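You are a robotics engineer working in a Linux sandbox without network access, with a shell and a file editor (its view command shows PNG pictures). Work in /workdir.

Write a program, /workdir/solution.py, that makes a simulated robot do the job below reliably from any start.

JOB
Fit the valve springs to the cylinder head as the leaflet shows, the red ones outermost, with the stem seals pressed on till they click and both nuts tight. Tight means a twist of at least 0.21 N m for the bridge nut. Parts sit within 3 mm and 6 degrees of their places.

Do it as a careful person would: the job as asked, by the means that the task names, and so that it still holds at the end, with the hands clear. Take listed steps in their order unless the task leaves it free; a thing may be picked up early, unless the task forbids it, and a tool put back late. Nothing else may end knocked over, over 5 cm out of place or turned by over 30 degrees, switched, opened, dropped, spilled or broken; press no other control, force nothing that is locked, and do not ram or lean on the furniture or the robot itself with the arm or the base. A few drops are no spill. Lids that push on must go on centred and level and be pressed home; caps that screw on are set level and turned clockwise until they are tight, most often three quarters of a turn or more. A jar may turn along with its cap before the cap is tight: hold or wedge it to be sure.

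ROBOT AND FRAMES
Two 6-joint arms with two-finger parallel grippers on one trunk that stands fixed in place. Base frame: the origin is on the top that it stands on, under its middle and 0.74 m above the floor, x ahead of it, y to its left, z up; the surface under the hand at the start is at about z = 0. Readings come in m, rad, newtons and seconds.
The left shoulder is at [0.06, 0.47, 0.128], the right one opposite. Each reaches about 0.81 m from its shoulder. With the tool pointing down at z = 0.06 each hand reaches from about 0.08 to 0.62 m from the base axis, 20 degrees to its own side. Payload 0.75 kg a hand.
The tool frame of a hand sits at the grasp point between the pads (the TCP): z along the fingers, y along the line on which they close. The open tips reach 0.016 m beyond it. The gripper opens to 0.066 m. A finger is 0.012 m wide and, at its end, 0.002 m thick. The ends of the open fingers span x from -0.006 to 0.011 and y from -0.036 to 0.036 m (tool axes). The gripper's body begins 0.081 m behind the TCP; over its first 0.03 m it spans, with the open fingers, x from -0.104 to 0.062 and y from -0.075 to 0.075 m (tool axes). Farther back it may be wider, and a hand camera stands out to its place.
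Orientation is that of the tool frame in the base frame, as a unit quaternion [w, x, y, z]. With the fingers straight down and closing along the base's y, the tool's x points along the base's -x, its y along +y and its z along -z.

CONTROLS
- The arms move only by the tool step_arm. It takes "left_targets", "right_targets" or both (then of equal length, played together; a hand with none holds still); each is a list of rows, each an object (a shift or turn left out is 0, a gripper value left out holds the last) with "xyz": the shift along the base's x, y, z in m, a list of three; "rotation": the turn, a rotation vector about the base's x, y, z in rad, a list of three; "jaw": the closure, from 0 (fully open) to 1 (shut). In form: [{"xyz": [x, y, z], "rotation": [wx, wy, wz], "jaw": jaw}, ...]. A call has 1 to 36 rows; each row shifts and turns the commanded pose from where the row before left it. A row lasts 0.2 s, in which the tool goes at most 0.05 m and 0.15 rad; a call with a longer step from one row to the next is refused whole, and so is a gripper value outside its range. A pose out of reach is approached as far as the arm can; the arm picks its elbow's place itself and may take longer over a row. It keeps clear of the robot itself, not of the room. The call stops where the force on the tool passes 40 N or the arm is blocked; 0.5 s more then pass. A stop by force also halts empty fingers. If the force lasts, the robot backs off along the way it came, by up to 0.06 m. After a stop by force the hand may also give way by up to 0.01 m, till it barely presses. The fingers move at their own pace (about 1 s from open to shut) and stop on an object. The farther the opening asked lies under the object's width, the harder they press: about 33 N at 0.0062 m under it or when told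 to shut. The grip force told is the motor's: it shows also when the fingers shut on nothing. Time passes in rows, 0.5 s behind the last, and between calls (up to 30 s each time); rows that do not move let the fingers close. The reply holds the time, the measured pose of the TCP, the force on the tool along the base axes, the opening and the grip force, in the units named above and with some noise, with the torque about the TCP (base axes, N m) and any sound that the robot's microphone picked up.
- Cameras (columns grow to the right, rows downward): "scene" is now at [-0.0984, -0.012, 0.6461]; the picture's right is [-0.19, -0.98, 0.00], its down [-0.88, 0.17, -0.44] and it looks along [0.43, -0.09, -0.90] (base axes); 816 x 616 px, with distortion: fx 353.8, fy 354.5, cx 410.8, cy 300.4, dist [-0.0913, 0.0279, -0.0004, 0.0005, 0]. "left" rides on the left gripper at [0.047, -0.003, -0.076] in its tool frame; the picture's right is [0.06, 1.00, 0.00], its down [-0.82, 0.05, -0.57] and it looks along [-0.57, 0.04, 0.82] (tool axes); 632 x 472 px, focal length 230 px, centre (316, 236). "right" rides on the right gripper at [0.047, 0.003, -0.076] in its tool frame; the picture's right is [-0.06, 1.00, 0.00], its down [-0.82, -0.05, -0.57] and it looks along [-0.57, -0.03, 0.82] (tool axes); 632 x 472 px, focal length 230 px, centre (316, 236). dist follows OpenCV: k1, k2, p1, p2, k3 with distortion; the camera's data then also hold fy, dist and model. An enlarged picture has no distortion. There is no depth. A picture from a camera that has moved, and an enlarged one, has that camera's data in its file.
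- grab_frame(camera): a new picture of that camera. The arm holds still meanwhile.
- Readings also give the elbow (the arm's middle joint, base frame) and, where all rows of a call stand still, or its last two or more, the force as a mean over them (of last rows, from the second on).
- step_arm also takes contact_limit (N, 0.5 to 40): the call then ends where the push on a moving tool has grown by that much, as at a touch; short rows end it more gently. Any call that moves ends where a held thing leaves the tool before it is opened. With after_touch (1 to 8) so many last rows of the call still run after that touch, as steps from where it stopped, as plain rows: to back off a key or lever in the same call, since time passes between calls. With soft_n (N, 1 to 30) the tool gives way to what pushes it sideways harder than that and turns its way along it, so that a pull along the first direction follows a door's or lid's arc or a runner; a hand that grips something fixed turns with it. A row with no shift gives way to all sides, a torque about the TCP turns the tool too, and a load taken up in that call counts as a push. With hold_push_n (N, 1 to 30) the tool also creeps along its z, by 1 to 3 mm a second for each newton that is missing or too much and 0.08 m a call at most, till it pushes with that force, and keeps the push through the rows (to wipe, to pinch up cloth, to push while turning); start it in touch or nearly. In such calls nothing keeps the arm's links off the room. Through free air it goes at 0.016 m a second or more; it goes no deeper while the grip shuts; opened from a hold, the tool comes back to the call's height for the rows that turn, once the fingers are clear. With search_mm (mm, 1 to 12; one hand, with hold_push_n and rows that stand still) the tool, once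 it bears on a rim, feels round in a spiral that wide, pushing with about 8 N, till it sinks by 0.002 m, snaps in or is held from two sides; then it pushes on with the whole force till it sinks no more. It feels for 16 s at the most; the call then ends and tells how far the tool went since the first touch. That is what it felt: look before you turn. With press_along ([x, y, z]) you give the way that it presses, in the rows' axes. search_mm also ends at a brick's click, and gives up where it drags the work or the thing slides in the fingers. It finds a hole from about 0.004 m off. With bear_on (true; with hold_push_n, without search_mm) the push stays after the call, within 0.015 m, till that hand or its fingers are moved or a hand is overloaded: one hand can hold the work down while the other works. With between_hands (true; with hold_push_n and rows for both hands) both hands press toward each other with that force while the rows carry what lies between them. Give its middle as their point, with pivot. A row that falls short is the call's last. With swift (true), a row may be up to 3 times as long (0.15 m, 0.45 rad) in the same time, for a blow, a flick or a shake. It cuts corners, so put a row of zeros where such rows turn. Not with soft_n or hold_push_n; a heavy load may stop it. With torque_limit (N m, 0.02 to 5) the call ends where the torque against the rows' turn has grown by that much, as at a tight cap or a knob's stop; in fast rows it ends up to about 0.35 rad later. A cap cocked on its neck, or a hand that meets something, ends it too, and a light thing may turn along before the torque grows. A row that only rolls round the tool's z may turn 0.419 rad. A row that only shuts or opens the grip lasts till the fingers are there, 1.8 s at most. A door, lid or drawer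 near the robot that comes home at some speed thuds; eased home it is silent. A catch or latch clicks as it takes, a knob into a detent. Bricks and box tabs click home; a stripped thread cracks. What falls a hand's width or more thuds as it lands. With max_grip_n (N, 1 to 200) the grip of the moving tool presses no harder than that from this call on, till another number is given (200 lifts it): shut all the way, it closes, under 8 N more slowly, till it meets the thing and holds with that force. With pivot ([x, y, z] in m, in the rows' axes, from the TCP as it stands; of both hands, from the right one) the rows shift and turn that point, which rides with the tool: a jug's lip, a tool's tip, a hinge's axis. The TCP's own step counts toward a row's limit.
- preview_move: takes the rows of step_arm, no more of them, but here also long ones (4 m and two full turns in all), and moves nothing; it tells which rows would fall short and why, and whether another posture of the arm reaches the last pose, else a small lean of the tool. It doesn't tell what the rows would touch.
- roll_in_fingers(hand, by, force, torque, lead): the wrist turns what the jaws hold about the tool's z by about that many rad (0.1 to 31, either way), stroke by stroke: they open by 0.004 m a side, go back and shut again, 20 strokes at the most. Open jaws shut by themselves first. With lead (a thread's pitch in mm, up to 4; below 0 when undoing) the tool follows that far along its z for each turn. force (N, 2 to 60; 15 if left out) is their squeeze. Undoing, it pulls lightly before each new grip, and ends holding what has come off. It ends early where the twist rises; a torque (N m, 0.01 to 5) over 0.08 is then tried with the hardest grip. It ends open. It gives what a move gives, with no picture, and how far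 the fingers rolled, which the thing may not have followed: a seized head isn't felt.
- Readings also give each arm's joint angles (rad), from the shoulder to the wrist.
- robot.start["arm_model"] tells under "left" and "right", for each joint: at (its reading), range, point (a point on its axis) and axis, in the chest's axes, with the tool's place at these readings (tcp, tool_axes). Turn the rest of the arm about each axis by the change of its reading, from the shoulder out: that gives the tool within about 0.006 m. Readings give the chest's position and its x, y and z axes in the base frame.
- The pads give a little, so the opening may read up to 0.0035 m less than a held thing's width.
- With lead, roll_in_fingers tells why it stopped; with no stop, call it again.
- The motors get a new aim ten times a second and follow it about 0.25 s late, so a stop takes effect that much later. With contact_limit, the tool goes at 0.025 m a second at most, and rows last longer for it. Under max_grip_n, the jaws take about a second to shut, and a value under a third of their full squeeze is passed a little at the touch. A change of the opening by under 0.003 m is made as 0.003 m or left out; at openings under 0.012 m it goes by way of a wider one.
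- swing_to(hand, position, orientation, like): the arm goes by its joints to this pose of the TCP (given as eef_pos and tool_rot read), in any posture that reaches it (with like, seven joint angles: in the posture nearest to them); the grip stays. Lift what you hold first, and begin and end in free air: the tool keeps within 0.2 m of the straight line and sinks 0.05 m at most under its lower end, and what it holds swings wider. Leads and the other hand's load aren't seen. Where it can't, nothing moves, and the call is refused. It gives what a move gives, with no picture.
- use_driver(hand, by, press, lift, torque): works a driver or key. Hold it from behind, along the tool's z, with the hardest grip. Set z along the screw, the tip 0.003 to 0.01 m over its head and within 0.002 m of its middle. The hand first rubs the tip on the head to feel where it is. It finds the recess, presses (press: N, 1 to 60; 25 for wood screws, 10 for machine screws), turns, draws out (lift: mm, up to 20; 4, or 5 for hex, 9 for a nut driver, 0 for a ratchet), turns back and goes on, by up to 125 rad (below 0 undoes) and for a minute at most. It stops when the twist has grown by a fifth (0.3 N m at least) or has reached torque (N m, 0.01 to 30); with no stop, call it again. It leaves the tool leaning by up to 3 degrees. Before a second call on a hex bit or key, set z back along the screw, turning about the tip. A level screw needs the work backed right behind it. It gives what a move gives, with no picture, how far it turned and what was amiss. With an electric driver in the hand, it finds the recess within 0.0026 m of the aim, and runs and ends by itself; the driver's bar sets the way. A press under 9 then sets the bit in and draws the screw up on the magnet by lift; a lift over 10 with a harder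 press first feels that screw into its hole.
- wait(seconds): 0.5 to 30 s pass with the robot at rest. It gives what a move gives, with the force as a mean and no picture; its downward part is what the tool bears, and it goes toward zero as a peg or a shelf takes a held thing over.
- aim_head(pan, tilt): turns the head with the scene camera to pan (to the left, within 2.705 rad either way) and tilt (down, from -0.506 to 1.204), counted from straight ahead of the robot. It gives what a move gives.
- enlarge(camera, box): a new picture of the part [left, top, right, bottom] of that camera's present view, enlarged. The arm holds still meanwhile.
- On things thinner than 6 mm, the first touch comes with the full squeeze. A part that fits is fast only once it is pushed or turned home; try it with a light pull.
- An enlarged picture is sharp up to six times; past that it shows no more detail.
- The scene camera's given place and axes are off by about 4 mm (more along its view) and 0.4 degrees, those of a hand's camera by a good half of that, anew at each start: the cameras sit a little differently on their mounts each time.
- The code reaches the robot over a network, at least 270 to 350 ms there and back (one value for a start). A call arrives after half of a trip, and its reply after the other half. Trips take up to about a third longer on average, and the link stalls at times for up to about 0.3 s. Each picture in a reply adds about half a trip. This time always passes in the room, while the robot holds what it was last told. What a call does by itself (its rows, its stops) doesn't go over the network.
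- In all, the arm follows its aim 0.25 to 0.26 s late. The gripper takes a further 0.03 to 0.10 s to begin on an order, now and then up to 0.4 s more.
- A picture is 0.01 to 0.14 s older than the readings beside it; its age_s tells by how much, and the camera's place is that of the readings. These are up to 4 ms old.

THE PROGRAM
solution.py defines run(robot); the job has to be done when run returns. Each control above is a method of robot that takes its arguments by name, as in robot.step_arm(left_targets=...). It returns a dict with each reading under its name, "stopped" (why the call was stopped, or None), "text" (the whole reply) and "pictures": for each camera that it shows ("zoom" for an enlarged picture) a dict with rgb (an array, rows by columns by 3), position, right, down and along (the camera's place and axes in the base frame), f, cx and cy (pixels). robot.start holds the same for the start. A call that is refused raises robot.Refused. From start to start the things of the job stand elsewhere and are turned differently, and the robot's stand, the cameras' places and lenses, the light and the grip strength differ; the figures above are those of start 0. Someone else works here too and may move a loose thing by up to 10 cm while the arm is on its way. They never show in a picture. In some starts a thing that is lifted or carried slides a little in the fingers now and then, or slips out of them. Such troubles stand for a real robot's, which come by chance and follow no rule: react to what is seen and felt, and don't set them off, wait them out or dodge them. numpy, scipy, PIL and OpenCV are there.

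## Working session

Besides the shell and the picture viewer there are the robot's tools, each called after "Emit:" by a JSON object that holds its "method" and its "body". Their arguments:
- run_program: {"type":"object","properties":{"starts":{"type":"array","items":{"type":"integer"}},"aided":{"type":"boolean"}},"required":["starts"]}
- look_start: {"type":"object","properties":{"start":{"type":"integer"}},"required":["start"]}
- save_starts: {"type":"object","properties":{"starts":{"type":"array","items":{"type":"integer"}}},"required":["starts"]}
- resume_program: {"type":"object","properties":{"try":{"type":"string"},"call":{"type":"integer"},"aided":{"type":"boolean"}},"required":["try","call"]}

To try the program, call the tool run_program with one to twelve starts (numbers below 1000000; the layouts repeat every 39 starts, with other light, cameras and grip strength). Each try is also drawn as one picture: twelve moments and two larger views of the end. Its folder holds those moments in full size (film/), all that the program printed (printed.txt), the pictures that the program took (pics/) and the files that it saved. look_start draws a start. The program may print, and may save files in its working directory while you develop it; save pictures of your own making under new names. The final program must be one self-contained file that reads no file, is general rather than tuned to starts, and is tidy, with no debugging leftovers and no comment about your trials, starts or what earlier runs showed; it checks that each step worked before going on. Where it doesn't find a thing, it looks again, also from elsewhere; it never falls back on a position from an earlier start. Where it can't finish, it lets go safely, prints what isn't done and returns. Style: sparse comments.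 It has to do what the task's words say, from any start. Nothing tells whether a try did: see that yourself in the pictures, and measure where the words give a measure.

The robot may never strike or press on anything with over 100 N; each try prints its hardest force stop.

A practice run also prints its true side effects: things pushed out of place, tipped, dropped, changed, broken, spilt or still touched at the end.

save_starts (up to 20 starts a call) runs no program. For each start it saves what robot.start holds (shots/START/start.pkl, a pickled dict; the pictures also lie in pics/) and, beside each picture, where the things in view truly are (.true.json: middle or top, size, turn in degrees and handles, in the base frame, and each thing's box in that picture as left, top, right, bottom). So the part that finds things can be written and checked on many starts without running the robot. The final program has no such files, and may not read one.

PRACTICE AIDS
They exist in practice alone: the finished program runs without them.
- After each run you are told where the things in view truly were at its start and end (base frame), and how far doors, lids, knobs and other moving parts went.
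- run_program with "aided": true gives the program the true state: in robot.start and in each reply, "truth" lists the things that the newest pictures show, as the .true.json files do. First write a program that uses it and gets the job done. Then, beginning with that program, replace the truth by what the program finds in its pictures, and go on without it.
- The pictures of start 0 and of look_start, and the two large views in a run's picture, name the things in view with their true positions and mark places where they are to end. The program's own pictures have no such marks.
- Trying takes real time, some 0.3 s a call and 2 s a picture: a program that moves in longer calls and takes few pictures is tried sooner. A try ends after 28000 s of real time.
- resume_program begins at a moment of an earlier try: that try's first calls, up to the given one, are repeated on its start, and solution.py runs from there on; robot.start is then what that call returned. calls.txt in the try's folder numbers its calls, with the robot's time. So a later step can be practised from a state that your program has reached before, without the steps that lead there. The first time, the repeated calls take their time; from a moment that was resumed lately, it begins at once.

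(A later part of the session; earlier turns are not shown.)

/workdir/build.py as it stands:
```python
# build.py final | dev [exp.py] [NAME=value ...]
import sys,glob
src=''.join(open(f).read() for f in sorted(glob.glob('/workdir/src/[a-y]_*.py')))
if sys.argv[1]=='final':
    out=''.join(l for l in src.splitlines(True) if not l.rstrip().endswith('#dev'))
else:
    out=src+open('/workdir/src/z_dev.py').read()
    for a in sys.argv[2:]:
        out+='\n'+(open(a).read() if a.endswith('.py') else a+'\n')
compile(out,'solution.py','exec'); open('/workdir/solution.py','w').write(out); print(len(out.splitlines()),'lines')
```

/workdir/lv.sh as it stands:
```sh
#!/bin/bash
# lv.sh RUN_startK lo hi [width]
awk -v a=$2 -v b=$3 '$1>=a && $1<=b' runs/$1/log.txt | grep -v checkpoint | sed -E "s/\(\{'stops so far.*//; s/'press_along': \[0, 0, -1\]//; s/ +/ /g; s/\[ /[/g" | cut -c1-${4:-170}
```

Emit:
{"method": "run_program", "body": {"starts": [15,22,24,26,34,37,38,49], "aided": true}}

```text
start 15: the program ran to its end; ended at 1410 s after 729 calls; force stops 0; side effects: none; picture: runs/029_start15/film.png
truly, at the start (base frame, m): red valve spring middle [0.343, 0.278, 0.034], turned 178.0 degrees; spring retainer middle [0.472, -0.35, 0.005], turned 139.0 degrees; blue valve spring middle [0.247, 0.257, 0.013], turned -90.0 degrees; spring retainer middle [0.358, -0.27, 0.019], turned 7.0 degrees; blue valve spring middle [0.345, 0.328, 0.034], turned -108.0 degrees; spring retainer middle [0.473, -0.277, 0.005], turned 114.0 degrees; red valve spring middle [0.438, 0.143, 0.013], turned -85.0 degrees; spring retainer middle [0.252, -0.439, 0.008], turned -63.0 degrees; spring bridge middle [0.399, -0.406, 0.019], turned -93.0 degrees; stem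 seal middle [0.412, 0.357, 0.007], turned 22.0 degrees; stem seal middle [0.381, 0.253, 0.021], turned -61.0 degrees; stem seal middle [0.282, 0.175, 0.021], turned 126.0 degrees; stem seal middle [0.275, 0.356, 0.007], turned -99.0 degrees; bridge nut middle [0.274, -0.317, 0.022], turned -72.0 degrees; bridge nut middle [0.343, -0.365, 0.022], turned 175.0 degrees; retainer board middle [0.344, -0.403, 0.011], turned -93.0 degrees
truly, at the end (base frame, m): red valve spring middle [0.325, -0.125, 0.092], turned 116.0 degrees; blue valve spring middle [0.325, -0.025, 0.092], turned -62.0 degrees; spring retainer middle [0.326, 0.026, 0.112], turned 45.0 degrees; blue valve spring middle [0.325, -0.075, 0.092], turned -169.0 degrees; red valve spring middle [0.325, 0.025, 0.092], turned -99.0 degrees; spring retainer middle [0.325, -0.125, 0.112], turned -65.0 degrees; spring bridge middle [0.325, -0.05, 0.122], turned -90.0 degrees; bridge nut middle [0.325, -0.163, 0.134], turned -97.0 degrees; bridge nut middle [0.325, 0.063, 0.134], turned -144.0 degrees; retainer board middle [0.344, -0.403, 0.011], turned -93.0 degrees; spring board middle [0.339, 0.24, 0.01], turned -90.0 degrees
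All parts are fitted and both nuts are tight.

start 22: the program ran to its end; ended at 1512 s after 803 calls; force stops 0; side effects: none; picture: runs/029_start22/film.png
truly, at the start (base frame, m): red valve spring middle [0.341, 0.283, 0.034], turned -6.0 degrees; spring retainer middle [0.275, -0.233, 0.008], turned -15.0 degrees; blue valve spring middle [0.364, 0.171, 0.034], turned 27.0 degrees; spring retainer middle [0.477, -0.44, 0.005], turned 110.0 degrees; blue valve spring middle [0.278, 0.305, 0.034], turned -76.0 degrees; spring retainer middle [0.368, -0.496, 0.019], turned 132.0 degrees; red valve spring middle [0.312, 0.154, 0.034], turned 0.0 degrees; spring retainer middle [0.368, -0.331, 0.019], turned 37.0 degrees; spring bridge middle [0.42, -0.365, 0.019], turned -90.0 degrees; stem seal middle [0.276, 0.342, 0.021], turned -21.0 degrees; stem seal middle [0.388, 0.303, 0.021], turned 129.0 degrees; stem seal middle [0.393, 0.342, 0.007], turned -114.0 degrees; stem seal middle [0.331, 0.204, 0.021], turned -110.0 degrees; bridge nut middle [0.295, -0.296, 0.022], turned -149.0 degrees; bridge nut middle [0.281, -0.51, 0.011], turned -35.0 degrees; twin head middle [0.325, -0.05, 0.071], turned -90.0 degrees
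truly, at the end (base frame, m): red valve spring middle [0.325, 0.025, 0.092], turned -30.0 degrees; spring retainer middle [0.325, -0.126, 0.112], turned 65.0 degrees; blue valve spring middle [0.325, -0.075, 0.092], turned -5.0 degrees; spring retainer middle [0.325, -0.075, 0.112], turned 170.0 degrees; blue valve spring middle [0.325, -0.025, 0.092], turned -114.0 degrees; spring retainer middle [0.326, 0.026, 0.112], turned -152.0 degrees; red valve spring middle [0.325, -0.125, 0.092], turned -57.0 degrees; spring retainer middle [0.325, -0.026, 0.112], turned 71.0 degrees; spring bridge middle [0.326, -0.05, 0.122], turned -90.0 degrees; stem seal middle [0.325, -0.125, 0.085], turned 8.0 degrees; stem seal middle [0.325, -0.075, 0.085], turned -109.0 degrees; bridge nut middle [0.325, -0.163, 0.134], turned -128.0 degrees; bridge nut middle [0.325, 0.063, 0.134], turned 89.0 degrees; retainer board middle [0.365, -0.365, 0.011], turned -90.0 degrees; spring board middle [0.341, 0.253, 0.01], turned -78.0 degrees
All parts are fitted and both nuts are tight.

start 24: the program ran to its end; ended at 1394 s after 753 calls; force stops 0; side effects: none; picture: runs/029_start24/film.png
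truly, at the start (base frame, m): red valve spring middle [0.149, 0.243, 0.013], turned -100.0 degrees; spring retainer middle [0.166, -0.224, 0.005], turned 131.0 degrees; blue valve spring middle [0.313, 0.302, 0.034], turned 169.0 degrees; spring retainer middle [0.173, -0.28, 0.008], turned 31.0 degrees; blue valve spring middle [0.315, 0.136, 0.013], turned 74.0 degrees; spring retainer middle [0.268, -0.345, 0.019], turned -45.0 degrees; red valve spring middle [0.317, 0.227, 0.02], turned 52.0 degrees; spring retainer middle [0.381, -0.243, 0.005], turned 83.0 degrees; spring bridge middle [0.317, -0.342, 0.019], turned -90.0 degrees; stem seal middle [0.229, 0.204, 0.021], turned 1.0 degrees; stem seal middle [0.296, 0.347, 0.007], turned -172.0 degrees; stem seal middle [0.252, 0.258, 0.021], turned -22.0 degrees; stem seal middle [0.231, 0.153, 0.021], turned 174.0 degrees; bridge nut middle [0.374, -0.484, 0.008], turned 97.0 degrees; bridge nut middle [0.194, -0.351, 0.022], turned 120.0 degrees; retainer board middle [0.262, -0.342, 0.011], turned -90.0 degrees
truly, at the end (base frame, m): red valve spring middle [0.225, 0.025, 0.092], turned -108.0 degrees; spring retainer middle [0.225, 0.025, 0.112], turned -179.0 degrees; blue valve spring middle [0.225, -0.075, 0.092], turned 132.0 degrees; spring retainer middle [0.224, -0.125, 0.112], turned 83.0 degrees; blue valve spring middle [0.225, -0.025, 0.092], turned -178.0 degrees; spring retainer middle [0.225, -0.025, 0.112], turned -3.0 degrees; red valve spring middle [0.225, -0.124, 0.092], turned -3.0 degrees; spring retainer middle [0.225, -0.075, 0.112], turned 82.0 degrees; spring bridge middle [0.225, -0.05, 0.122], turned -90.0 degrees; bridge nut middle [0.225, 0.063, 0.134], turned 157.0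 degrees; bridge nut middle [0.225, -0.163, 0.134], turned 113.0 degrees; retainer board middle [0.262, -0.342, 0.011], turned -90.0 degrees; spring board middle [0.243, 0.241, 0.01], turned -103.0 degrees
All parts are fitted and both nuts are tight.

start 26: the program ran to its end; ended at 1518 s after 800 calls; force stops 0; side effects: none; picture: runs/029_start26/film.png
truly, at the start (base frame, m): red valve spring middle [0.27, 0.369, 0.013], turned 4.0 degrees; spring retainer middle [0.251, -0.223, 0.019], turned 107.0 degrees; blue valve spring middle [0.322, 0.316, 0.034], turned -88.0 degrees; spring retainer middle [0.266, -0.484, 0.019], turned 4.0 degrees; blue valve spring middle [0.202, 0.12, 0.013], turned 109.0 degrees; spring retainer middle [0.196, -0.512, 0.005], turned -8.0 degrees; red valve spring middle [0.304, 0.136, 0.034], turned -98.0 degrees; spring retainer middle [0.317, -0.341, 0.019], turned 29.0 degrees; spring bridge middle [0.397, -0.389, 0.017], turned 82.0 degrees; stem seal middle [0.41, 0.179, 0.007], turned -24.0 degrees; stem seal middle [0.237, 0.241, 0.021], turned 9.0 degrees; stem seal middle [0.345, 0.122, 0.007], turned 123.0 degrees; stem seal middle [0.226, 0.183, 0.007], turned -141.0 degrees; bridge nut middle [0.217, -0.436, 0.011], turned -82.0 degrees; bridge nut middle [0.218, -0.285, 0.008], turned 106.0 degrees; twin head middle [0.275, -0.05, 0.071], turned -90.0 degrees
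truly, at the end (base frame, m): red valve spring middle [0.275, 0.025, 0.092], turned -16.0 degrees; spring retainer middle [0.275, 0.026, 0.112], turned 158.0 degrees; blue valve spring middle [0.275, -0.024, 0.092], turned -129.0 degrees; blue valve spring middle [0.275, -0.075, 0.092], turned 119.0 degrees; spring retainer middle [0.275, -0.124, 0.112], turned 123.0 degrees; red valve spring middle [0.275, -0.125, 0.092], turned -7.0 degrees; spring retainer middle [0.276, -0.024, 0.112], turned 60.0 degrees; spring bridge middle [0.275, -0.049, 0.122], turned 90.0 degrees; bridge nut middle [0.275, 0.063, 0.134], turned 68.0 degrees; bridge nut middle [0.275, -0.163, 0.134], turned 94.0 degrees; retainer board middle [0.312, -0.352, 0.011], turned -93.0 degrees; spring board middle [0.295, 0.237, 0.01], turned -88.0 degrees
All parts are fitted and both nuts are tight.

start 34: the program ran to its end; ended at 1406 s after 778 calls; force stops 0; side effects: none; picture: runs/029_start34/film.png
truly, at the start (base frame, m): red valve spring middle [0.344, 0.342, 0.034], turned 43.0 degrees; spring retainer middle [0.364, -0.45, 0.019], turned 92.0 degrees; blue valve spring middle [0.424, 0.361, 0.013], turned 129.0 degrees; spring retainer middle [0.276, -0.258, 0.008], turned 159.0 degrees; blue valve spring middle [0.281, 0.377, 0.013], turned -173.0 degrees; spring retainer middle [0.481, -0.309, 0.005], turned 90.0 degrees; red valve spring middle [0.361, 0.138, 0.034], turned 81.0 degrees; spring retainer middle [0.368, -0.352, 0.019], turned 50.0 degrees; spring bridge middle [0.42, -0.365, 0.019], turned -90.0 degrees; stem seal middle [0.271, 0.256, 0.007], turned -138.0 degrees; stem seal middle [0.299, 0.3, 0.021], turned -63.0 degrees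; stem seal middle [0.266, 0.174, 0.007], turned 19.0 degrees; stem seal middle [0.322, 0.205, 0.021], turned 164.0 degrees; bridge nut middle [0.294, -0.511, 0.01], turned 19.0 degrees; bridge nut middle [0.248, -0.437, 0.008], turned -146.0 degrees; spring board middle [0.34, 0.24, 0.01], turned -90.0 degrees
truly, at the end (base frame, m): red valve spring middle [0.325, 0.026, 0.092], turned 17.0 degrees; blue valve spring middle [0.325, -0.025, 0.092], turned -3.0 degrees; spring retainer middle [0.326, -0.125, 0.112], turned -154.0 degrees; blue valve spring middle [0.325, -0.074, 0.092], turned -91.0 degrees; red valve spring middle [0.325, -0.126, 0.092], turned 90.0 degrees; spring retainer middle [0.325, 0.026, 0.112], turned 95.0 degrees; spring bridge middle [0.326, -0.05, 0.122], turned -90.0 degrees; stem seal middle [0.325, -0.075, 0.085], turned -24.0 degrees; stem seal middle [0.325, -0.125, 0.085], turned 105.0 degrees; bridge nut middle [0.325, 0.063, 0.134], turned 142.0 degrees; bridge nut middle [0.325, -0.163, 0.134], turned -152.0 degrees; retainer board middle [0.365, -0.365, 0.011], turned -90.0 degrees; spring board middle [0.34, 0.24, 0.01], turned -90.0 degrees
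All parts are fitted and both nuts are tight.

start 37: the program ran to its end; ended at 1507 s after 770 calls; force stops 0; side effects: none; picture: runs/029_start37/film.png
truly, at the start (base frame, m): red valve spring middle [0.385, 0.297, 0.034], turned 49.0 degrees; spring retainer middle [0.265, -0.335, 0.005], turned 118.0 degrees; blue valve spring middle [0.439, 0.237, 0.013], turned -91.0 degrees; spring retainer middle [0.478, -0.297, 0.005], turned -2.0 degrees; blue valve spring middle [0.37, 0.214, 0.034], turned -90.0 degrees; spring retainer middle [0.337, -0.349, 0.019], turned -177.0 degrees; red valve spring middle [0.308, 0.358, 0.02], turned 162.0 degrees; spring retainer middle [0.254, -0.507, 0.005], turned -78.0 degrees; spring bridge middle [0.451, -0.446, 0.018], turned -60.0 degrees; stem seal middle [0.259, 0.146, 0.007], turned -20.0 degrees; stem seal middle [0.267, 0.289, 0.007], turned 39.0 degrees; stem seal middle [0.413, 0.128, 0.007], turned 52.0 degrees; stem seal middle [0.281, 0.194, 0.021], turned 10.0 degrees; bridge nut middle [0.31, -0.279, 0.022], turned -47.0 degrees; bridge nut middle [0.245, -0.45, 0.008], turned -156.0 degrees; twin head middle [0.325, -0.05, 0.071], turned -90.0 degrees
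truly, at the end (base frame, m): red valve spring middle [0.325, -0.125, 0.092], turned 44.0 degrees; spring retainer middle [0.325, 0.026, 0.112], turned 149.0 degrees; blue valve spring middle [0.325, -0.025, 0.092], turned -1.0 degrees; blue valve spring middle [0.325, -0.075, 0.092], turned -126.0 degrees; red valve spring middle [0.325, 0.026, 0.092], turned 137.0 degrees; spring retainer middle [0.326, -0.124, 0.112], turned -5.0 degrees; spring bridge middle [0.325, -0.05, 0.122], turned 90.0 degrees; stem seal middle [0.325, -0.075, 0.085], turned -18.0 degrees; bridge nut middle [0.325, -0.163, 0.134], turned -128.0 degrees; bridge nut middle [0.325, 0.063, 0.134], turned 102.0 degrees; retainer board middle [0.365, -0.365, 0.011], turned -90.0 degrees; spring board middle [0.34, 0.24, 0.01], turned -90.0 degrees
All parts are fitted and both nuts are tight.

start 38: the program ran to its end; ended at 1517 s after 780 calls; force stops 0; side effects: none; picture: runs/029_start38/film.png
truly, at the start (base frame, m): red valve spring middle [0.363, 0.24, 0.034], turned -34.0 degrees; spring retainer middle [0.267, -0.438, 0.005], turned -172.0 degrees; blue valve spring middle [0.413, 0.365, 0.013], turned 143.0 degrees; spring retainer middle [0.37, -0.288, 0.019], turned -129.0 degrees; blue valve spring middle [0.415, 0.232, 0.02], turned 89.0 degrees; spring retainer middle [0.264, -0.503, 0.005], turned -78.0 degrees; red valve spring middle [0.423, 0.111, 0.013], turned 30.0 degrees; spring retainer middle [0.476, -0.476, 0.005], turned -155.0 degrees; spring bridge middle [0.42, -0.365, 0.019], turned -90.0 degrees; stem seal middle [0.318, 0.19, 0.021], turned 138.0 degrees; stem seal middle [0.37, 0.382, 0.007], turned 134.0 degrees;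 stem seal middle [0.324, 0.103, 0.007], turned 32.0 degrees; stem seal middle [0.269, 0.246, 0.007], turned -155.0 degrees; bridge nut middle [0.307, -0.313, 0.022], turned -169.0 degrees; bridge nut middle [0.357, -0.386, 0.022], turned 37.0 degrees; spring board middle [0.34, 0.236, 0.01], turned -91.0 degrees
truly, at the end (base frame, m): red valve spring middle [0.325, -0.125, 0.092], turned -94.0 degrees; spring retainer middle [0.325, -0.024, 0.112], turned -123.0 degrees; blue valve spring middle [0.325, -0.025, 0.092], turned -15.0 degrees; spring retainer middle [0.326, -0.125, 0.112], turned -114.0 degrees; blue valve spring middle [0.325, -0.075, 0.092], turned 86.0 degrees; spring retainer middle [0.325, 0.026, 0.112], turned -33.0 degrees; red valve spring middle [0.325, 0.025, 0.092], turned -153.0 degrees; spring retainer middle [0.326, -0.074, 0.112], turned -145.0 degrees; spring bridge middle [0.325, -0.05, 0.122], turned -90.0 degrees; bridge nut middle [0.325, -0.163, 0.134], turned 140.0 degrees; bridge nut middle [0.325, 0.063, 0.134], turned 34.0 degrees; retainer board middle [0.365, -0.365, 0.011], turned -90.0 degrees; spring board middle [0.34, 0.236, 0.01], turned -91.0 degrees
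All parts are fitted and both nuts are tight.

start 49: the program ran to its end; ended at 1583 s after 807 calls; force stops 0; side effects: none; picture: runs/029_start49/film.png
truly, at the start (base frame, m): red valve spring middle [0.315, 0.456, 0.02], turned 50.0 degrees; spring retainer middle [0.26, -0.267, 0.019], turned -35.0 degrees; blue valve spring middle [0.314, 0.241, 0.02], turned 169.0 degrees; spring retainer middle [0.371, -0.159, 0.005], turned 73.0 degrees; blue valve spring middle [0.336, 0.351, 0.013], turned -90.0 degrees; spring retainer middle [0.376, -0.312, 0.005], turned 142.0 degrees; red valve spring middle [0.234, 0.204, 0.019], turned -159.0 degrees; spring retainer middle [0.374, -0.362, 0.005], turned -164.0 degrees; spring bridge middle [0.315, -0.281, 0.019], turned -90.0 degrees; stem seal middle [0.224, 0.467, 0.007], turned 35.0 degrees; stem seal middle [0.265, 0.287, 0.021], turned 57.0 degrees; stem seal middle [0.262, 0.403, 0.021], turned 36.0 degrees; stem seal middle [0.171, 0.24, 0.007], turned 4.0 degrees; bridge nut middle [0.166, -0.361, 0.015], turned 87.0 degrees; bridge nut middle [0.142, -0.264, 0.008], turned -117.0 degrees; spring board middle [0.24, 0.34, 0.01], turned -90.0 degrees
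truly, at the end (base frame, m): red valve spring middle [0.225, -0.025, 0.092], turned -15.0 degrees; spring retainer middle [0.224, 0.126, 0.112], turned -52.0 degrees; blue valve spring middle [0.225, 0.025, 0.092], turned 140.0 degrees; spring retainer middle [0.225, 0.075, 0.112], turned 105.0 degrees; blue valve spring middle [0.225, 0.075, 0.092], turned -79.0 degrees; spring retainer middle [0.225, -0.025, 0.112], turned -171.0 degrees; red valve spring middle [0.225, 0.125, 0.092], turned -32.0 degrees; spring retainer middle [0.225, 0.025, 0.112], turned -104.0 degrees; spring bridge middle [0.225, 0.049, 0.122], turned -90.0 degrees; bridge nut middle [0.225, -0.063, 0.134], turned -55.0 degrees; bridge nut middle [0.225, 0.163, 0.134], turned 77.0 degrees; spring board middle [0.24, 0.34, 0.01], turned -90.0 degrees; retainer board middle [0.26, -0.281, 0.011], turned -90.0 degrees
All parts are fitted and both nuts are tight.
```

```bash
cd /workdir; for k in 15 22 24 26 34 37 38 49; do echo == $k; grep -E "TROUBLE|thud|crack|REFUSED|Error" runs/029_start$k/log.txt | cut -c1-140; done; ls runs | tail -12
```

```text
== 15
 246   445 TROUBLE a red spring is no longer where it was
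== 22
 465   796 TROUBLE a retainer did not go on
 555   952 TROUBLE a nut slipped out of the right hand
== 24
== 26
 442   781 TROUBLE a retainer slipped out of the right hand
== 34
 744  1348 TROUBLE a nut does not sit right
== 37
== 38
 437   795 TROUBLE a retainer did not go on
== 49
026_start28
026_start32
027_start14
028_start19
029_start15
029_start22
029_start24
029_start26
029_start34
029_start37
029_start38
029_start49
```

```bash
cd /workdir; ./lv.sh 029_start22 448 470 150; echo; ./lv.sh 029_start38 420 440 150; echo; ./lv.sh 029_start34 715 750 150
```

```text
 448 775 > step r 3 [-0.9 -1.7 -2.9] pos [331.9 -131. 138.9] F [3.9 4.9 0.8] w 25.4 
 449 775 sight head 0.72 7 [-0.1 0.41 -0.01 -0.05 0.1 0.04]
 450 775 recheck retainer 0.35 [329.5 -124.8 124.6] t0 moved [0.03 -0.09 -0.06]
 450 775 held [2.72 0.01 11.37] [0.25 -0. -0.97] width 25.4
 451 778 > step r 2 [-0.9 0.7 -4. ] pos [331.1 -131.3 136.8] F [3.2 2.6 -0.2] w 25.4 
 452 779 > step r 2 [0.9 2.7 6.6] pos [330.3 -131.5 137.5] F [-1.1 -1.2 -3.3] w 25.4 
 453 781 > step r 2 [0.9 1. -0.5] pos [330.6 -130.2 137.9] F [0.5 -0.1 -2.4] w 25.4 
 454 783 > step r 6 [-0.4 -3.5 -21. ] pos [330.3 -130.1 131.2] F [-0.8 -1.5 3.9] w 25.4 
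 455 785 > step r 6 [0. 0. 0.] {'hold_push_n': 3.0, } pos [330.2 -129.9 130.2] F [-1.1 -0.1 5.4] w 25.4 
 456 785 sight head 0.71 7 [0.16 0.27 0.13 -0.09 0.01 0.01]
 457 785 recheck retainer 0.33 [328.2 -123.9 116.2] t0 moved [-0.04 -0.01 0.02]
 457 785 held [2.75 0.02 11.35] [0.25 -0. -0.97] width 25.4
 457 785 over seat [-0.04 -0.2 4.15] tilt 0.4
 458 789 > step r 6 [0. 0. 0.] {'hold_push_n': 5.5, } pos [330.2 -129.9 130.1] F [0.9 0.3 6.3] w 25.4 
 459 790 > step r 4 [0. 0. 0.] {'hold_push_n': 2.0, } pos [329.8 -130.4 130.3] F [-1.5 0.1 1.7] w 25.4 
 460 790 sight head 0.71 7 [0.05 0.07 0.06 0. 0.05 -0. ]
 461 790 recheck retainer 0.31 [327.7 -124.5 116.2] t0 moved [-0. -0.01 0.01]
 461 790 held [2.75 0.01 11.34] [0.25 0. -0.97] width 25.4
 461 790 over seat [-0.51 -0.82 4.15] tilt 0.1
 462 794 > step r 6 [0. 0. 0.] {'hold_push_n': 7.5, } pos [330.7 -129.9 129.7] F [1.4 2.7 8.9] w 25.4 
 463 796 > step r 4 [0. 0. 0.] {'hold_push_n': 2.0, } pos [330. -130.6 130.2] F [-1. -1. 3.] w 25.4 
 464 796 sight head 0.71 7 [-0.07 0.11 0.05 -0.05 0.03 0. ]
 465 796 recheck retainer 0.31 [328.0 -124.5 116.0] t0 moved [0.14 0.02 -0.04]
 465 796 held [2.72 0.01 11.38] [0.26 -0. -0.97] width 25.4
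 465 796 over seat [-0.22 -0.82 4.01] tilt 0.3
 465 796 TROUBLE a retainer did not go on
 466 799 > step l 1 [0. 0. 0.] 0.3893939393939394 pos [248.1 470.1 302.7] F [-1. -0.3 -1.2] w 40.3 
 467 801 > step r 5 [0.8 0.5 44.2] pos [330.8 -129.7 161.2] F [0.1 0.4 -2.8] w 25.4 
 467 801 ##### advance retainer -75 attempt 1
 467 801 fitting cost 0.1 right lean 15
 468 804 > step r 10 [-6.6 0.6 -15.5] pos [326.6 -129.7 150. ] F [4.4 5.8 1.6] w 25.4 
 469 804 sight head 0.65 7 [0.85 -0.22 -0.14 -0.01 -0.08 0.06]
 470 804 recheck retainer 0.34 [328.5 -125.3 137.4] t1 moved [-0.04 -0.01 0.11]
 470 804 held [2.76 0.05 11.28] [0.25 -0.01 -0.97] width 25.4

 420 772 > step r 2 [-6.8 4.5 -6.6] pos [477.1 -476.2 33. ] F [0.6 -0.1 1.6] w 38.8 
 421 774 > step r 2 [5.7 -2.4 4.6] pos [477.5 -476.2 32.9] F [-3.9 0.5 0.2] w 38.8 
 422 775 > step r 3 [-3.4 0.5 -16.1] {'contact_limit': 18} pos [478.5 -476. 21.1] F [1. -0.1 2.2] w 38.8 
 422 775 miss [0.7 -0.66 0.02 -0.77 0.69 -3.25]
 423 777 > step r 1 [0. 0. 0.] 1.0 pos [478. -475.9 20.3] F [-0.3 -0.8 3.4] w 25.8 
 423 777 closed 25.8 force [-0.3 -0.8 3.4]
 424 779 > step r 7 [4.7 0.9 41.8] pos [477.9 -475.8 48.1] F [-0.3 -0.2 -4. ] w 25.8 
 425 779 recheck retainer 0.43 [471.2 -475.8 32.5] t1 moved [0.77 -0.1 0.3 ]
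 425 779 held [2.28 0.02 13.86] [-0.01 0. -1. ] width 25.8
 425 779 fitting cost 0.0 right lean 1
 426 784 > step r 20 [-160.8 410.1 97.7] pos [323.9 -67.7 156.4] F [-2. -2.7 -0.6] w 25.8 
 427 784 sight head 0.72 7 [0.3 0.12 0.02 0.13 -0.09 0.06]
 428 784 recheck retainer 0.48 [320.3 -71.7 139.2] t0 moved [0.01 0. 0.03]
 428 784 held [2.29 0.02 13.84] [-0.01 0. -1. ] width 25.8
 429 787 > step r 3 [0.8 -4.4 -15.6] pos [323.8 -67.7 140.4] F [1.3 2.3 0.5] w 25.8 
 430 787 sight head 0.73 7 [-0.04 0.04 -0.01 0.16 -0.11 0.07]
 431 787 recheck retainer 0.44 [320.0 -72.5 123.3] t0 moved [-0.06 -0.19 0.09]
 431 787 held [2.37 0.02 13.74] [-0.01 0. -1. ] width 25.8
 432 790 > step r 2 [-1.8 -0.1 6.8] pos [322.9 -68.5 140.1] F [2.9 5.4 1.4] w 25.8 
 433 791 > step r 2 [1.1 2.6 -0.7] pos [323.5 -68.1 141. ] F [0.5 -0.7 -1.2] w 25.8 
 434 793 > step r 6 [-0.8 -0.9 -18.6] pos [324.9 -67.1 132.2] F [0.8 1.2 6.2] w 25.7 
 435 795 > step r 6 [0. 0. 0.] {'hold_push_n': 3.0, } pos [324.8 -67.2 132. ] F [0.2 -0.4 4.7] w 25.7 
 436 795 sight head 0.72 7 [-0.03 -0.01 -0.08 0.12 -0.05 0.08]
 437 795 recheck retainer 0.38 [320.4 -72.3 115.6] t17 moved [-0.45 -0.59 0.32]
 437 795 held [3.09 0.08 13.4 ] [-0.31 -0.03 -0.95] width 25.7
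 437 795 over seat [1.16 1.28 3.6 ] tilt 16.9
 437 795 TROUBLE a retainer did not go on
 438 798 > step l 1 [0. 0. 0.] 0.3878787878787878 pos [256. 464.7 302.2] F [0.7 0.1 0.7] w 40.4 
 439 800 > step r 5 [0.5 2.1 45.2] pos [324.2 -66.8 159.5] F [-0.4 -0.5 -4.1] w 25.7 
 439 800 ##### advance retainer -25 attempt 1
 439 800 fitting cost 0.2 right lean 18
 440 802 > step r 10 [-6.7 -5.3 -14.5] pos [320.1 -70.8 150. ] F [4. 5.9 0.1] w 25.7 

 715 1306 > step l 1 [0. 0. 0.] 0.33333333333333337 pos [328. 62.7 147.2] F [0.1 0.1 -0.5] w 44.0 
 716 1308 > step l 4 [0.3 -1. 4.6] pos [327. 62.9 151.1] F [-2.4 4.2 -2. ] w 44.0 
 717 1308 sight head 0.66 7 [-0.38 0.03 -0.16 -0.02 -0.01 -0.16]
 718 1308 TRUTH bridge nut [0.325, 0.063, 0.135] tilt 0
 718 1308 recheck nut 0.33 [329.7 63.7 134.4] t0 moved [-0.42 -0.25 -0.13]
 718 1308 over seat [-0.42 -0.25 -0.13] tilt 0.4
 718 1308 over seat [-0.42 -0.25 -0.13] tilt 0.4
 719 1310 > step l 2 [-0.2 0.7 -13.9] pos [329.3 62.3 145.3] F [-0.5 -0.4 1.4] w 44.0 
 720 1312 > step l 2 [0.6 -1.2 17.2] pos [329.6 63.1 145.9] F [0.8 -0.8 -1.6] w 44.0 
 721 1313 > step l 1 [0. 0. 0.] 1.0 pos [329.1 62.2 146.6] F [3.4 -3.2 0.1] w 28.6 
 721 1313 over seat [-0.42 -0.25 -0.13] tilt 0.4
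 722 1316 > step l 9 [0.1 0.6 -8.3] {'torque_limit': 0.28} pos [328.4 61.3 146.5] F [0.2 -2.1 0.7] w 28.3 
 722 1316 stroke 0.28 None q6 0.33 [0.12, 0.0, 0.33] None nut in tool [4.06 -0.24 12.02]
 723 1318 > step l 1 [0. 0. 0.] 0.33333333333333337 pos [328.4 61.3 146.5] F [0.4 -0.4 0.2] w 44.3 
 724 1319 > step l 4 [-0.2 -1.2 4.5] pos [328.1 61.9 146.9] F [0. 1.7 -2.5] w 44.3 
 725 1319 sight head 0.66 7 [-0.29 0.07 0.06 -0.15 0.01 -0.15]
 726 1319 TRUTH bridge nut [0.325, 0.063, 0.134] tilt 0
 726 1319 recheck nut 0.32 [329.6 63.9 134.3] t0 moved [-0.45 -0.03 -0.23]
 726 1319 over seat [-0.43 -0.04 -0.23] tilt 0.5
 726 1319 over seat [-0.43 -0.04 -0.23] tilt 0.5
 727 1321 > step l 2 [2.9 2.3 -2. ] pos [329.5 62.1 147.4] F [0.2 0.2 -1.6] w 44.3 
 728 1323 > step l 2 [-3.2 2.9 1.6] pos [327.8 62.9 147. ] F [3.6 -5.7 0.5] w 44.3 
 729 1324 > step l 1 [0. 0. 0.] 1.0 pos [328. 64.1 146.5] F [3.4 -6.6 0.7] w 29.0 
 729 1324 over seat [-0.43 -0.04 -0.23] tilt 0.5
 730 1327 > step l 9 [-0.3 -1.6 -4.5] {'torque_limit': 0.28} pos [327.7 64. 146.6] F [-0.9 1.4 -0.3] w 28.5 
 730 1327 stroke 0.28 None q6 0.34 [0.02, -0.06, 0.17] None nut in tool [1.51 -0.15 12.27]
 731 1329 > step l 1 [0. 0. 0.] 0.33333333333333337 pos [327.7 63.9 146.6] F [0.7 -1.1 -0.2] w 44.5 
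 732 1330 > step l 4 [1.1 -0.7 4.8] pos [327.6 63. 148.1] F [-0.9 2.4 -1.6] w 44.5 
 733 1330 sight head 0.66 7 [-0.04 0.11 0.14 -0.03 -0.11 -0.05]
 734 1330 TRUTH bridge nut [0.325, 0.063, 0.134] tilt 0
 734 1330 recheck nut 0.25 [329.8 63.9 134.3] t1 moved [-0.31 -0.09 -0.16]
 734 1330 over seat [-0.3 -0.09 -0.16] tilt 0.6
 734 1330 over seat [-0.3 -0.09 -0.16] tilt 0.6
 735 1332 > step l 2 [-0.3 -1.7 -7. ] pos [329.5 63.3 147.2] F [-2.8 5.3 -0.4] w 44.5 
 736 1334 > step l 1 [0. 0. 0.] 1.0 pos [329.3 62. 147.2] F [-3. 3.5 -0.4] w 28.8 
 736 1334 over seat [-0.3 -0.09 -0.16] tilt 0.6
 737 1335 > step l 9 [0.5 1.1 2.8] {'torque_limit': 0.28} pos [329.3 61.7 147.1] F [2.2 -2.4 2.9] w 28.7 stopped in row 3 (left hand): the torque grew
 737 1335 stroke 0.28 stopped in row 3 (left hand): the torque grew by the amount asked; the commanded pose is now the measured one q6 0.05 [0.08, 0.0
 738 1337 > step l 1 [0. 0. 0.] 0.33333333333333337 pos [329.5 61.5 147.2] F [1. -2.9 1. ] w 43.7 
 739 1339 > step l 8 [0.6 -0.9 31.7] pos [329.5 62.3 180.4] F [-3.7 6.5 -2.3] w 43.7 
 739 1339 ##### tighten -113 attempt 0
 740 1340 > step r 1 [0. 0. 0.] 0.33333333333333337 pos [243.5 -465. 298.9] F [-0.1 -0.3 0.1] w 43.8 
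 741 1345 > step l 19 [-84.4 411.7 111.5] pos [247.3 469.4 298.2] F [1.9 -0.4 1.7] w 43.7 
 742 1348 > step r 14 [84.9 302.1 -108.4] pos [329.3 -168.3 186.3] F [-2.7 -3.6 -0.9] w 43.8 
 743 1348 sight head 0.59 7 [0.18 -1.32 0.85 0.02 -0.25 0.09]
 744 1348 TRUTH bridge nut [0.325, -0.163, 0.134] tilt 0
 744 1348 recheck nut 0.15 [330.4 -163.6 137.2] t16 moved [-0.97 -1.53 2.66]
 744 1348 over seat [-0.95 -1.52 2.66] tilt 16.3
 744 1348 TROUBLE a nut does not sit right
 745 1351 > step l 1 [0. 0. 0.] 0.2772727272727272 pos [246.1 469.6 297.7] F [0.2 -0.8 1.1] w 47.7 
 746 1352 > step r 1 [0. 0. 0.] 0.27575757575757587 pos [328.9 -166.4 186.2] F [-1.4 -2.4 -1.1] w 47.9 
 747 1354 > step r 5 [-1.3 -1.6 37.5] pos [328.3 -166.9 216.4] F [0.3 -0.5 -2. ] w 47.9 
 747 1354 ##### tighten -113 attempt 1
 747 1354 ##### advance nut -113 attempt 0
 748 1355 > step r 1 [0. 0. 0.] 0.24242424242424243 pos [328.1 -166.5 216.8] F [0.6 0.3 -1.3] w 50.8 
 749 1358 > step r 7 [-7.8 -32.4 -23.6] pos [319.3 -195.1 198. ] F [3. 4.3 1.7] w 50.8 
 750 1358 sight head 0.70 7 [1.45 -0.56 -1.47 -0.18 -0.23 -0.11]
```

```bash
cd /workdir; ./py build.py final; wc -l solution.py; grep -nE "note\(|#dev|truth|open\(|pickle|start[0-9]|trial" solution.py | head; sed -n 1,330p solution.py
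```

```text
2009 lines
2009 solution.py
"""Fits stem seals, springs, retainers, bridge and nuts to the cylinder head."""
import copy
import itertools
from contextlib import suppress
from functools import cache, cached_property

import cv2
import numpy as np
from scipy import ndimage
from scipy.spatial import cKDTree
from scipy.spatial.transform import Rotation

MM = 0.001
DEG = np.pi / 180
EX, EY, UP = np.eye(3)
DOWN = np.diag([-1.0, 1.0, -1.0])


# ---------------------------------------------------------------- geometry

def norm(v):
    return np.linalg.norm(v, axis=-1)


def unit(v):
    return v / (norm(v)[..., None] + 1e-12)


def turn(vector):
    return Rotation.from_rotvec(vector).as_matrix()


def turn_vector(rot):
    return Rotation.from_matrix(rot).as_rotvec()


def about(axis, angles):
    return turn(np.multiply.outer(angles, axis))


def frame(rot=np.eye(3), pos=(0, 0, 0)):
    pose = np.zeros(np.broadcast_shapes(np.shape(rot)[:-2], np.shape(pos)[:-1]) + (4, 4))
    pose[..., :3, :3], pose[..., :3, 3], pose[..., 3, 3] = rot, pos, 1
    return pose


def inv(pose):
    return np.linalg.inv(pose)


def carry(pose, points):
    if pose.ndim > 2:
        return points @ pose[:, :3, :3].swapaxes(1, 2) + pose[:, None, :3, 3]
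    return np.asarray(points) @ pose[:3, :3].T + pose[:3, 3]


def shifted(pose, by):
    return frame(pose[..., :3, :3], pose[..., :3, 3] + by)


def heading(pose):
    return np.arctan2(pose[1, 0], pose[0, 0])


def angle(a, b):
    return np.arccos(np.clip(unit(a) @ unit(b), -1, 1))


def shortest_turn(a, b):
    normal = np.cross(a, b)
    if norm(normal) < 1e-9:
        normal = np.cross(a, (0.6, 0.64, 0.48))
    return turn(unit(normal) * angle(a, b))


def axis_frame(axis, pos):
    return frame(shortest_turn(UP, axis), pos)


def twist(goal, pose):
    """Shift and turn that take pose to goal."""
    return np.r_[goal[:3, 3] - pose[:3, 3], turn_vector(goal[:3, :3] @ pose[:3, :3].T)]


def twisted(pose, by):
    return frame(turn(by[3:]) @ pose[:3, :3], pose[:3, 3] + by[:3])


def circle(count):
    a = np.arange(count) * 2 * np.pi / count
    return np.c_[np.cos(a), np.sin(a), 0 * a]


def spread(shift, rotation):
    """Information matrix of a pose that is known to within these errors."""
    return np.diag(np.r_[np.ones(3) / shift, np.ones(3) / rotation] ** 2)


# ---------------------------------------------------------------- pictures

# hue, its tolerance and the least saturation
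TINTS = {"green": (142, 21, 0.44), "red": (2, 14, 0.35), "blue": (208, 14, 0.52),
         "brass": (52, 22, 0.14), "orange": (27, 12, 0.36)}


class Shot:
    """A picture with its lens and its place in the room."""

    def __init__(self, rgb, f, centre, pose):
        self.rgb, self.f, self.centre, self.pose = rgb, f, np.array(centre), pose
        self.clear = np.ones(rgb.shape[:2], np.uint8)

    @classmethod
    def of(cls, picture):
        axes = Rotation.from_matrix(np.c_[picture["right"], picture["down"], picture["along"]])
        return cls(picture["rgb"], picture["f"], (picture["cx"] - 0.5, picture["cy"] - 0.5),
                   frame(axes.as_matrix(), picture["position"]))

    @property
    def eye(self):
        return self.pose[:3, 3]

    def pixels(self, points):
        p = (points - self.eye) @ self.pose[:3, :3]
        return p[..., :2] / np.maximum(p[..., 2:], 5 * MM) * self.f + self.centre

    def ray(self, pixel):
        return unit(self.pose[:3, :3] @ np.r_[(pixel - self.centre) / self.f, 1])

    def at_height(self, pixel, z):
        ray = self.ray(pixel)
        return self.eye + ray * (z - self.eye[2]) / ray[2]

    def box(self, points):
        """The smallest part of the picture, of the picture's shape, that shows these points."""
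        size = np.array(self.rgb.shape[1::-1])
        pixels = self.pixels(points).clip(0, size)
        half = size / 2 * np.clip((np.ptp(pixels, axis=0) / size).max(), 1 / 6, 0.99)
        middle = ((pixels.min(0) + pixels.max(0)) / 2).clip(half, size - half)
        return np.r_[middle - half, middle + half].clip(0).tolist()

    def hide(self, points, margin=0):
        """Leaves the part of the picture that these points cover out of all fits."""
        hull = cv2.convexHull(self.pixels(points).clip(-2e4, 2e4).round().astype(np.int32))
        cv2.fillConvexPoly(self.clear, hull, 0)
        if margin:
            cv2.polylines(self.clear, [hull], True, 0, 2 * int(margin) + 1)

    def copy(self, masks=True):
        shot = copy.copy(self)
        shot.clear = self.clear.copy() if masks else np.ones_like(self.clear)
        return shot

    def covered(self, points, margin=0):
        rest = self.copy(masks=False)
        rest.hide(points, margin)
        return self.clear * (1 - rest.clear)

    def redrawn(self, rot, f, centre, size):
        """What another lens at the same spot would show."""
        def lens(f, c):
            return np.array([[f, 0, c[0]], [0, f, c[1]], [0, 0, 1]])

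        warp = lens(f, centre) @ rot.T @ self.pose[:3, :3] @ np.linalg.inv(lens(self.f, self.centre))
        rgb = cv2.GaussianBlur(self.rgb, (0, 0), 0.4 * self.f / f) if self.f > 1.3 * f else self.rgb
        shot = Shot(cv2.warpPerspective(rgb, warp, size, borderMode=cv2.BORDER_REPLICATE),
                    f, centre, frame(rot, self.eye))
        shot.clear = cv2.warpPerspective(self.clear, warp, size, flags=cv2.INTER_NEAREST)
        return shot

    def scaled(self, pixel_size):
        k = self.eye[2] / pixel_size / self.f
        return self.redrawn(self.pose[:3, :3], self.f * k, self.centre * k,
                            (int(self.rgb.shape[1] * k), int(self.rgb.shape[0] * k)))

    def facing(self, point, pixel_size, half):
        rot = shortest_turn(self.pose[:3, 2], point - self.eye) @ self.pose[:3, :3]
        half = int(half / pixel_size)
        return self.redrawn(rot, norm(point - self.eye) / pixel_size, (half, half), (2 * half + 1,) * 2)

    @cached_property
    def slopes(self):
        """The colour gradient's square, and its direction as a doubled angle (0 in grain)."""
        smooth = cv2.GaussianBlur(self.rgb.astype(np.float32), (0, 0), 0.8)
        gx, gy = (cv2.Sobel(smooth, -1, a, 1 - a, scale=1 / 8) for a in (1, 0))
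        xx, xy, yy = (np.einsum("ijk,ijk->ij", a, b) for a, b in ((gx, gx), (gx, gy), (gy, gy)))
        power = xx + yy
        grain = 4 * np.median(power[::3, ::3]) + 2
        return np.dstack([power, (xx - yy) / (power + grain), 2 * xy / (power + grain)])

    @cached_property
    def ridges(self):
        """The gradient's direction where it is steeper than round about."""
        power = self.slopes[..., 0]
        return self.slopes[..., 1:] * (power / (cv2.GaussianBlur(power, (0, 0), 2) + 1) - 0.6).clip(0, 1.3)[..., None]

    def tint(self, name, pale=False):
        """How far each pixel has this colour; if pale, any will do that stands out well from the rest."""
        hue, width, least = TINTS[name]
        smooth = cv2.GaussianBlur(self.rgb.astype(np.float32), (0, 0), 0.8)
        h, s, v = cv2.split(cv2.cvtColor(smooth + 5, cv2.COLOR_RGB2HSV))
        alike = np.clip(3 - 2 * abs((h - hue + 180) % 360 - 180) / width, 0, 1)
        strong = (s - least) / 0.12
        if pale:
            strong = np.maximum(strong, (s * v - 36 - 0.7 * np.percentile(alike * s * v, 60)) / 12)
        return alike * np.clip(strong + 0.5, 0, 1) * self.clear

    def blot(self, name, gap, pale=False):
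        """The patches of this colour, with gaps of so many pixels closed."""
        disc = cv2.getStructuringElement(cv2.MORPH_ELLIPSE, (int(gap) | 1,) * 2)
        mask = cv2.morphologyEx(self.tint(name, pale), cv2.MORPH_CLOSE, disc) > 0.4
        return ndimage.binary_fill_holes(mask).astype(np.float32)

    def sample(self, layer, pixels):
        u, v = (np.ascontiguousarray(np.atleast_2d(pixels[..., k]), np.float32) for k in (0, 1))
        return cv2.remap(layer, u, v, cv2.INTER_LINEAR)


def distinct(points, tangents, eye, gap):
    """Thins edges out where several of them fall together for this eye."""
    rays = unit(points - eye)
    across = unit(np.cross(rays, tangents))
    off, along = (norm(eye) * ways @ rays.T for ways in (across, np.cross(across, rays)))
    crowd = (np.exp(-(off / (0.3 * MM)) ** 2) * (1 - abs(along) / gap).clip(0)).sum(1)
    kept = np.arange(len(points)) * 0.618 % 1 < 1.2 / crowd
    return points[kept], tangents[kept]


class Wire:
    """Straight edges, given by their ends in mm."""
    tint = None

    def __init__(self, lines, gap):
        points, tangents = [], []
        for a, b in np.array(lines) * MM:
            count = max(1, round(norm(b - a) / gap))
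            points += [a + (b - a) * (k + 0.5) / count for k in range(count)]
            tangents += [unit(b - a)] * count
        self.points, self.tangents = np.array(points), np.array(tangents)

    def edges(self, eye):
        return self.points, self.tangents


class Lathe:
    """A body of revolution about z, given by its outline (radius, height) in mm."""

    def __init__(self, outline, tint=None, gap=1.5 * MM, foot=0):
        self.outline, self.tint, self.gap = (np.array(outline) + (0, foot)) * MM, tint, gap
        self.radius, self.top = self.outline.max(0)
        self.bottom = self.outline[:, 1].min()
        self.size = np.hypot(self.radius, self.top)
        self.grain = self.size / 100
        self.hull = np.vstack([circle(24) * r + UP * z for r, z in self.outline])
        matter = np.zeros(self.cells(self.outline).max(0)[::-1] + 3, np.uint8)
        self.matter = cv2.erode(cv2.fillPoly(matter, [self.cells(self.outline)], 1), np.ones((3, 3)))
        self.views = {}

    def cells(self, outline):
        return ((outline - (0, self.bottom)) * 1e4 + (0, 1)).round().astype(np.int32)

    def holds(self, points):
        col, row = np.moveaxis(self.cells(np.stack([norm(points[..., :2]), points[..., 2]], -1)), -1, 0)
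        return self.matter[row.clip(0, len(self.matter) - 1), col.clip(0, self.matter.shape[1] - 1)] > 0

    def shown(self, points, tangents, eye):
        points, tangents = np.vstack(points), np.vstack(tangents)
        rays = points[:, None] + unit(eye - points)[:, None] * (np.linspace(0.09, 1, 36) ** 2 * 0.04)[:, None]
        free = ~self.holds(rays).any(1)
        return distinct(points[free], tangents[free], eye, self.gap)

    def seen_from(self, eye):
        points, tangents = [], []
        for (r, z), (r2, z2) in zip(self.outline, np.roll(self.outline, -1, 0)):
            if r > 0:
                ring = circle(int(2 * np.pi * r / self.gap))
                points.append(ring * r + UP * z)
                tangents.append(np.cross(UP, ring))
            if r == r2 and z2 > z + self.gap and eye[0] > r > 0:
                heights = np.arange(z + self.gap / 2, z2, self.gap)[:, None]
                for side in (-1, 1):
                    points.append(turn(UP * side * np.arccos(r / eye[0])) @ EX * r + UP * heights)
                    tangents.append(UP + 0 * heights)
        return self.shown(points, tangents, eye)

    def edges(self, eye):
        key = round(angle(eye, UP) / (2 * DEG)), round(np.log(norm(eye)) * 4)
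        if key not in self.views:
            self.views[key] = self.seen_from(turn(EY * key[0] * 2 * DEG) @ UP * np.exp(key[1] / 4))
        rot = turn(UP * np.arctan2(eye[1], eye[0]))
        return tuple(a @ rot.T for a in self.views[key])


class Coil(Lathe):
    """A spring: two end rings and the wire between them."""
    RING = [(10.5, 16.9), (12.3, 16.9), (13, 17.6), (13, 19.3), (12.3, 20), (10.5, 20), (9.8, 19.3), (9.8, 17.6)]
    mean, wire, pitch = 11.4 * MM, 1.55 * MM, 7.45 * MM

    def __init__(self, tint):
        super().__init__(self.RING, tint, 2 * MM)
        end = self.top - self.wire
        self.core = np.vstack([self.helix(np.linspace(-end, end, 220))]
                              + [circle(44) * self.mean + UP * z for z in (-end, end)])

    def helix(self, z):
        phase = z / self.pitch * 2 * np.pi
        return np.c_[self.mean * np.cos(phase), self.mean * np.sin(phase), z]

    def holds(self, points):
        x, y, z = np.moveaxis(points, -1, 0)
        beside = (z - self.pitch * (np.arctan2(y, x) / (2 * np.pi) - 0.5)) % self.pitch - self.pitch / 2
        in_wire = (np.hypot(np.hypot(x, y) - self.mean, beside) < 0.9 * self.wire) & (abs(z) < self.top - self.wire)
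        return in_wire | super().holds(np.stack([x, y, abs(z)], -1))

    def edges(self, eye):
        ring = circle(32)
        points = [ring * r + UP * z * end for r, z in self.outline[2:7] for end in (-1, 1)]
        tangents = [np.cross(UP, ring)] * len(points)
        core = self.helix(np.linspace(-1, 1, 150) * (self.top - 3 * self.wire))
        along = unit(np.cross(UP, core) + UP * self.pitch / (2 * np.pi))
        aside = unit(np.cross(along, eye - core)) * self.wire
        return self.shown(points + [core + aside, core - aside], tangents + [along, along], eye)


class Block:
    """A box with upright holes; its half sizes and its holes (y, radius) in mm."""

    def __init__(self, half, holes=(), tint=None, gap=4 * MM):
        self.half, self.tint, self.gap = np.array(half) * MM, tint, gap
        corners = np.array(list(itertools.product((-1, 1), repeat=3)))
```

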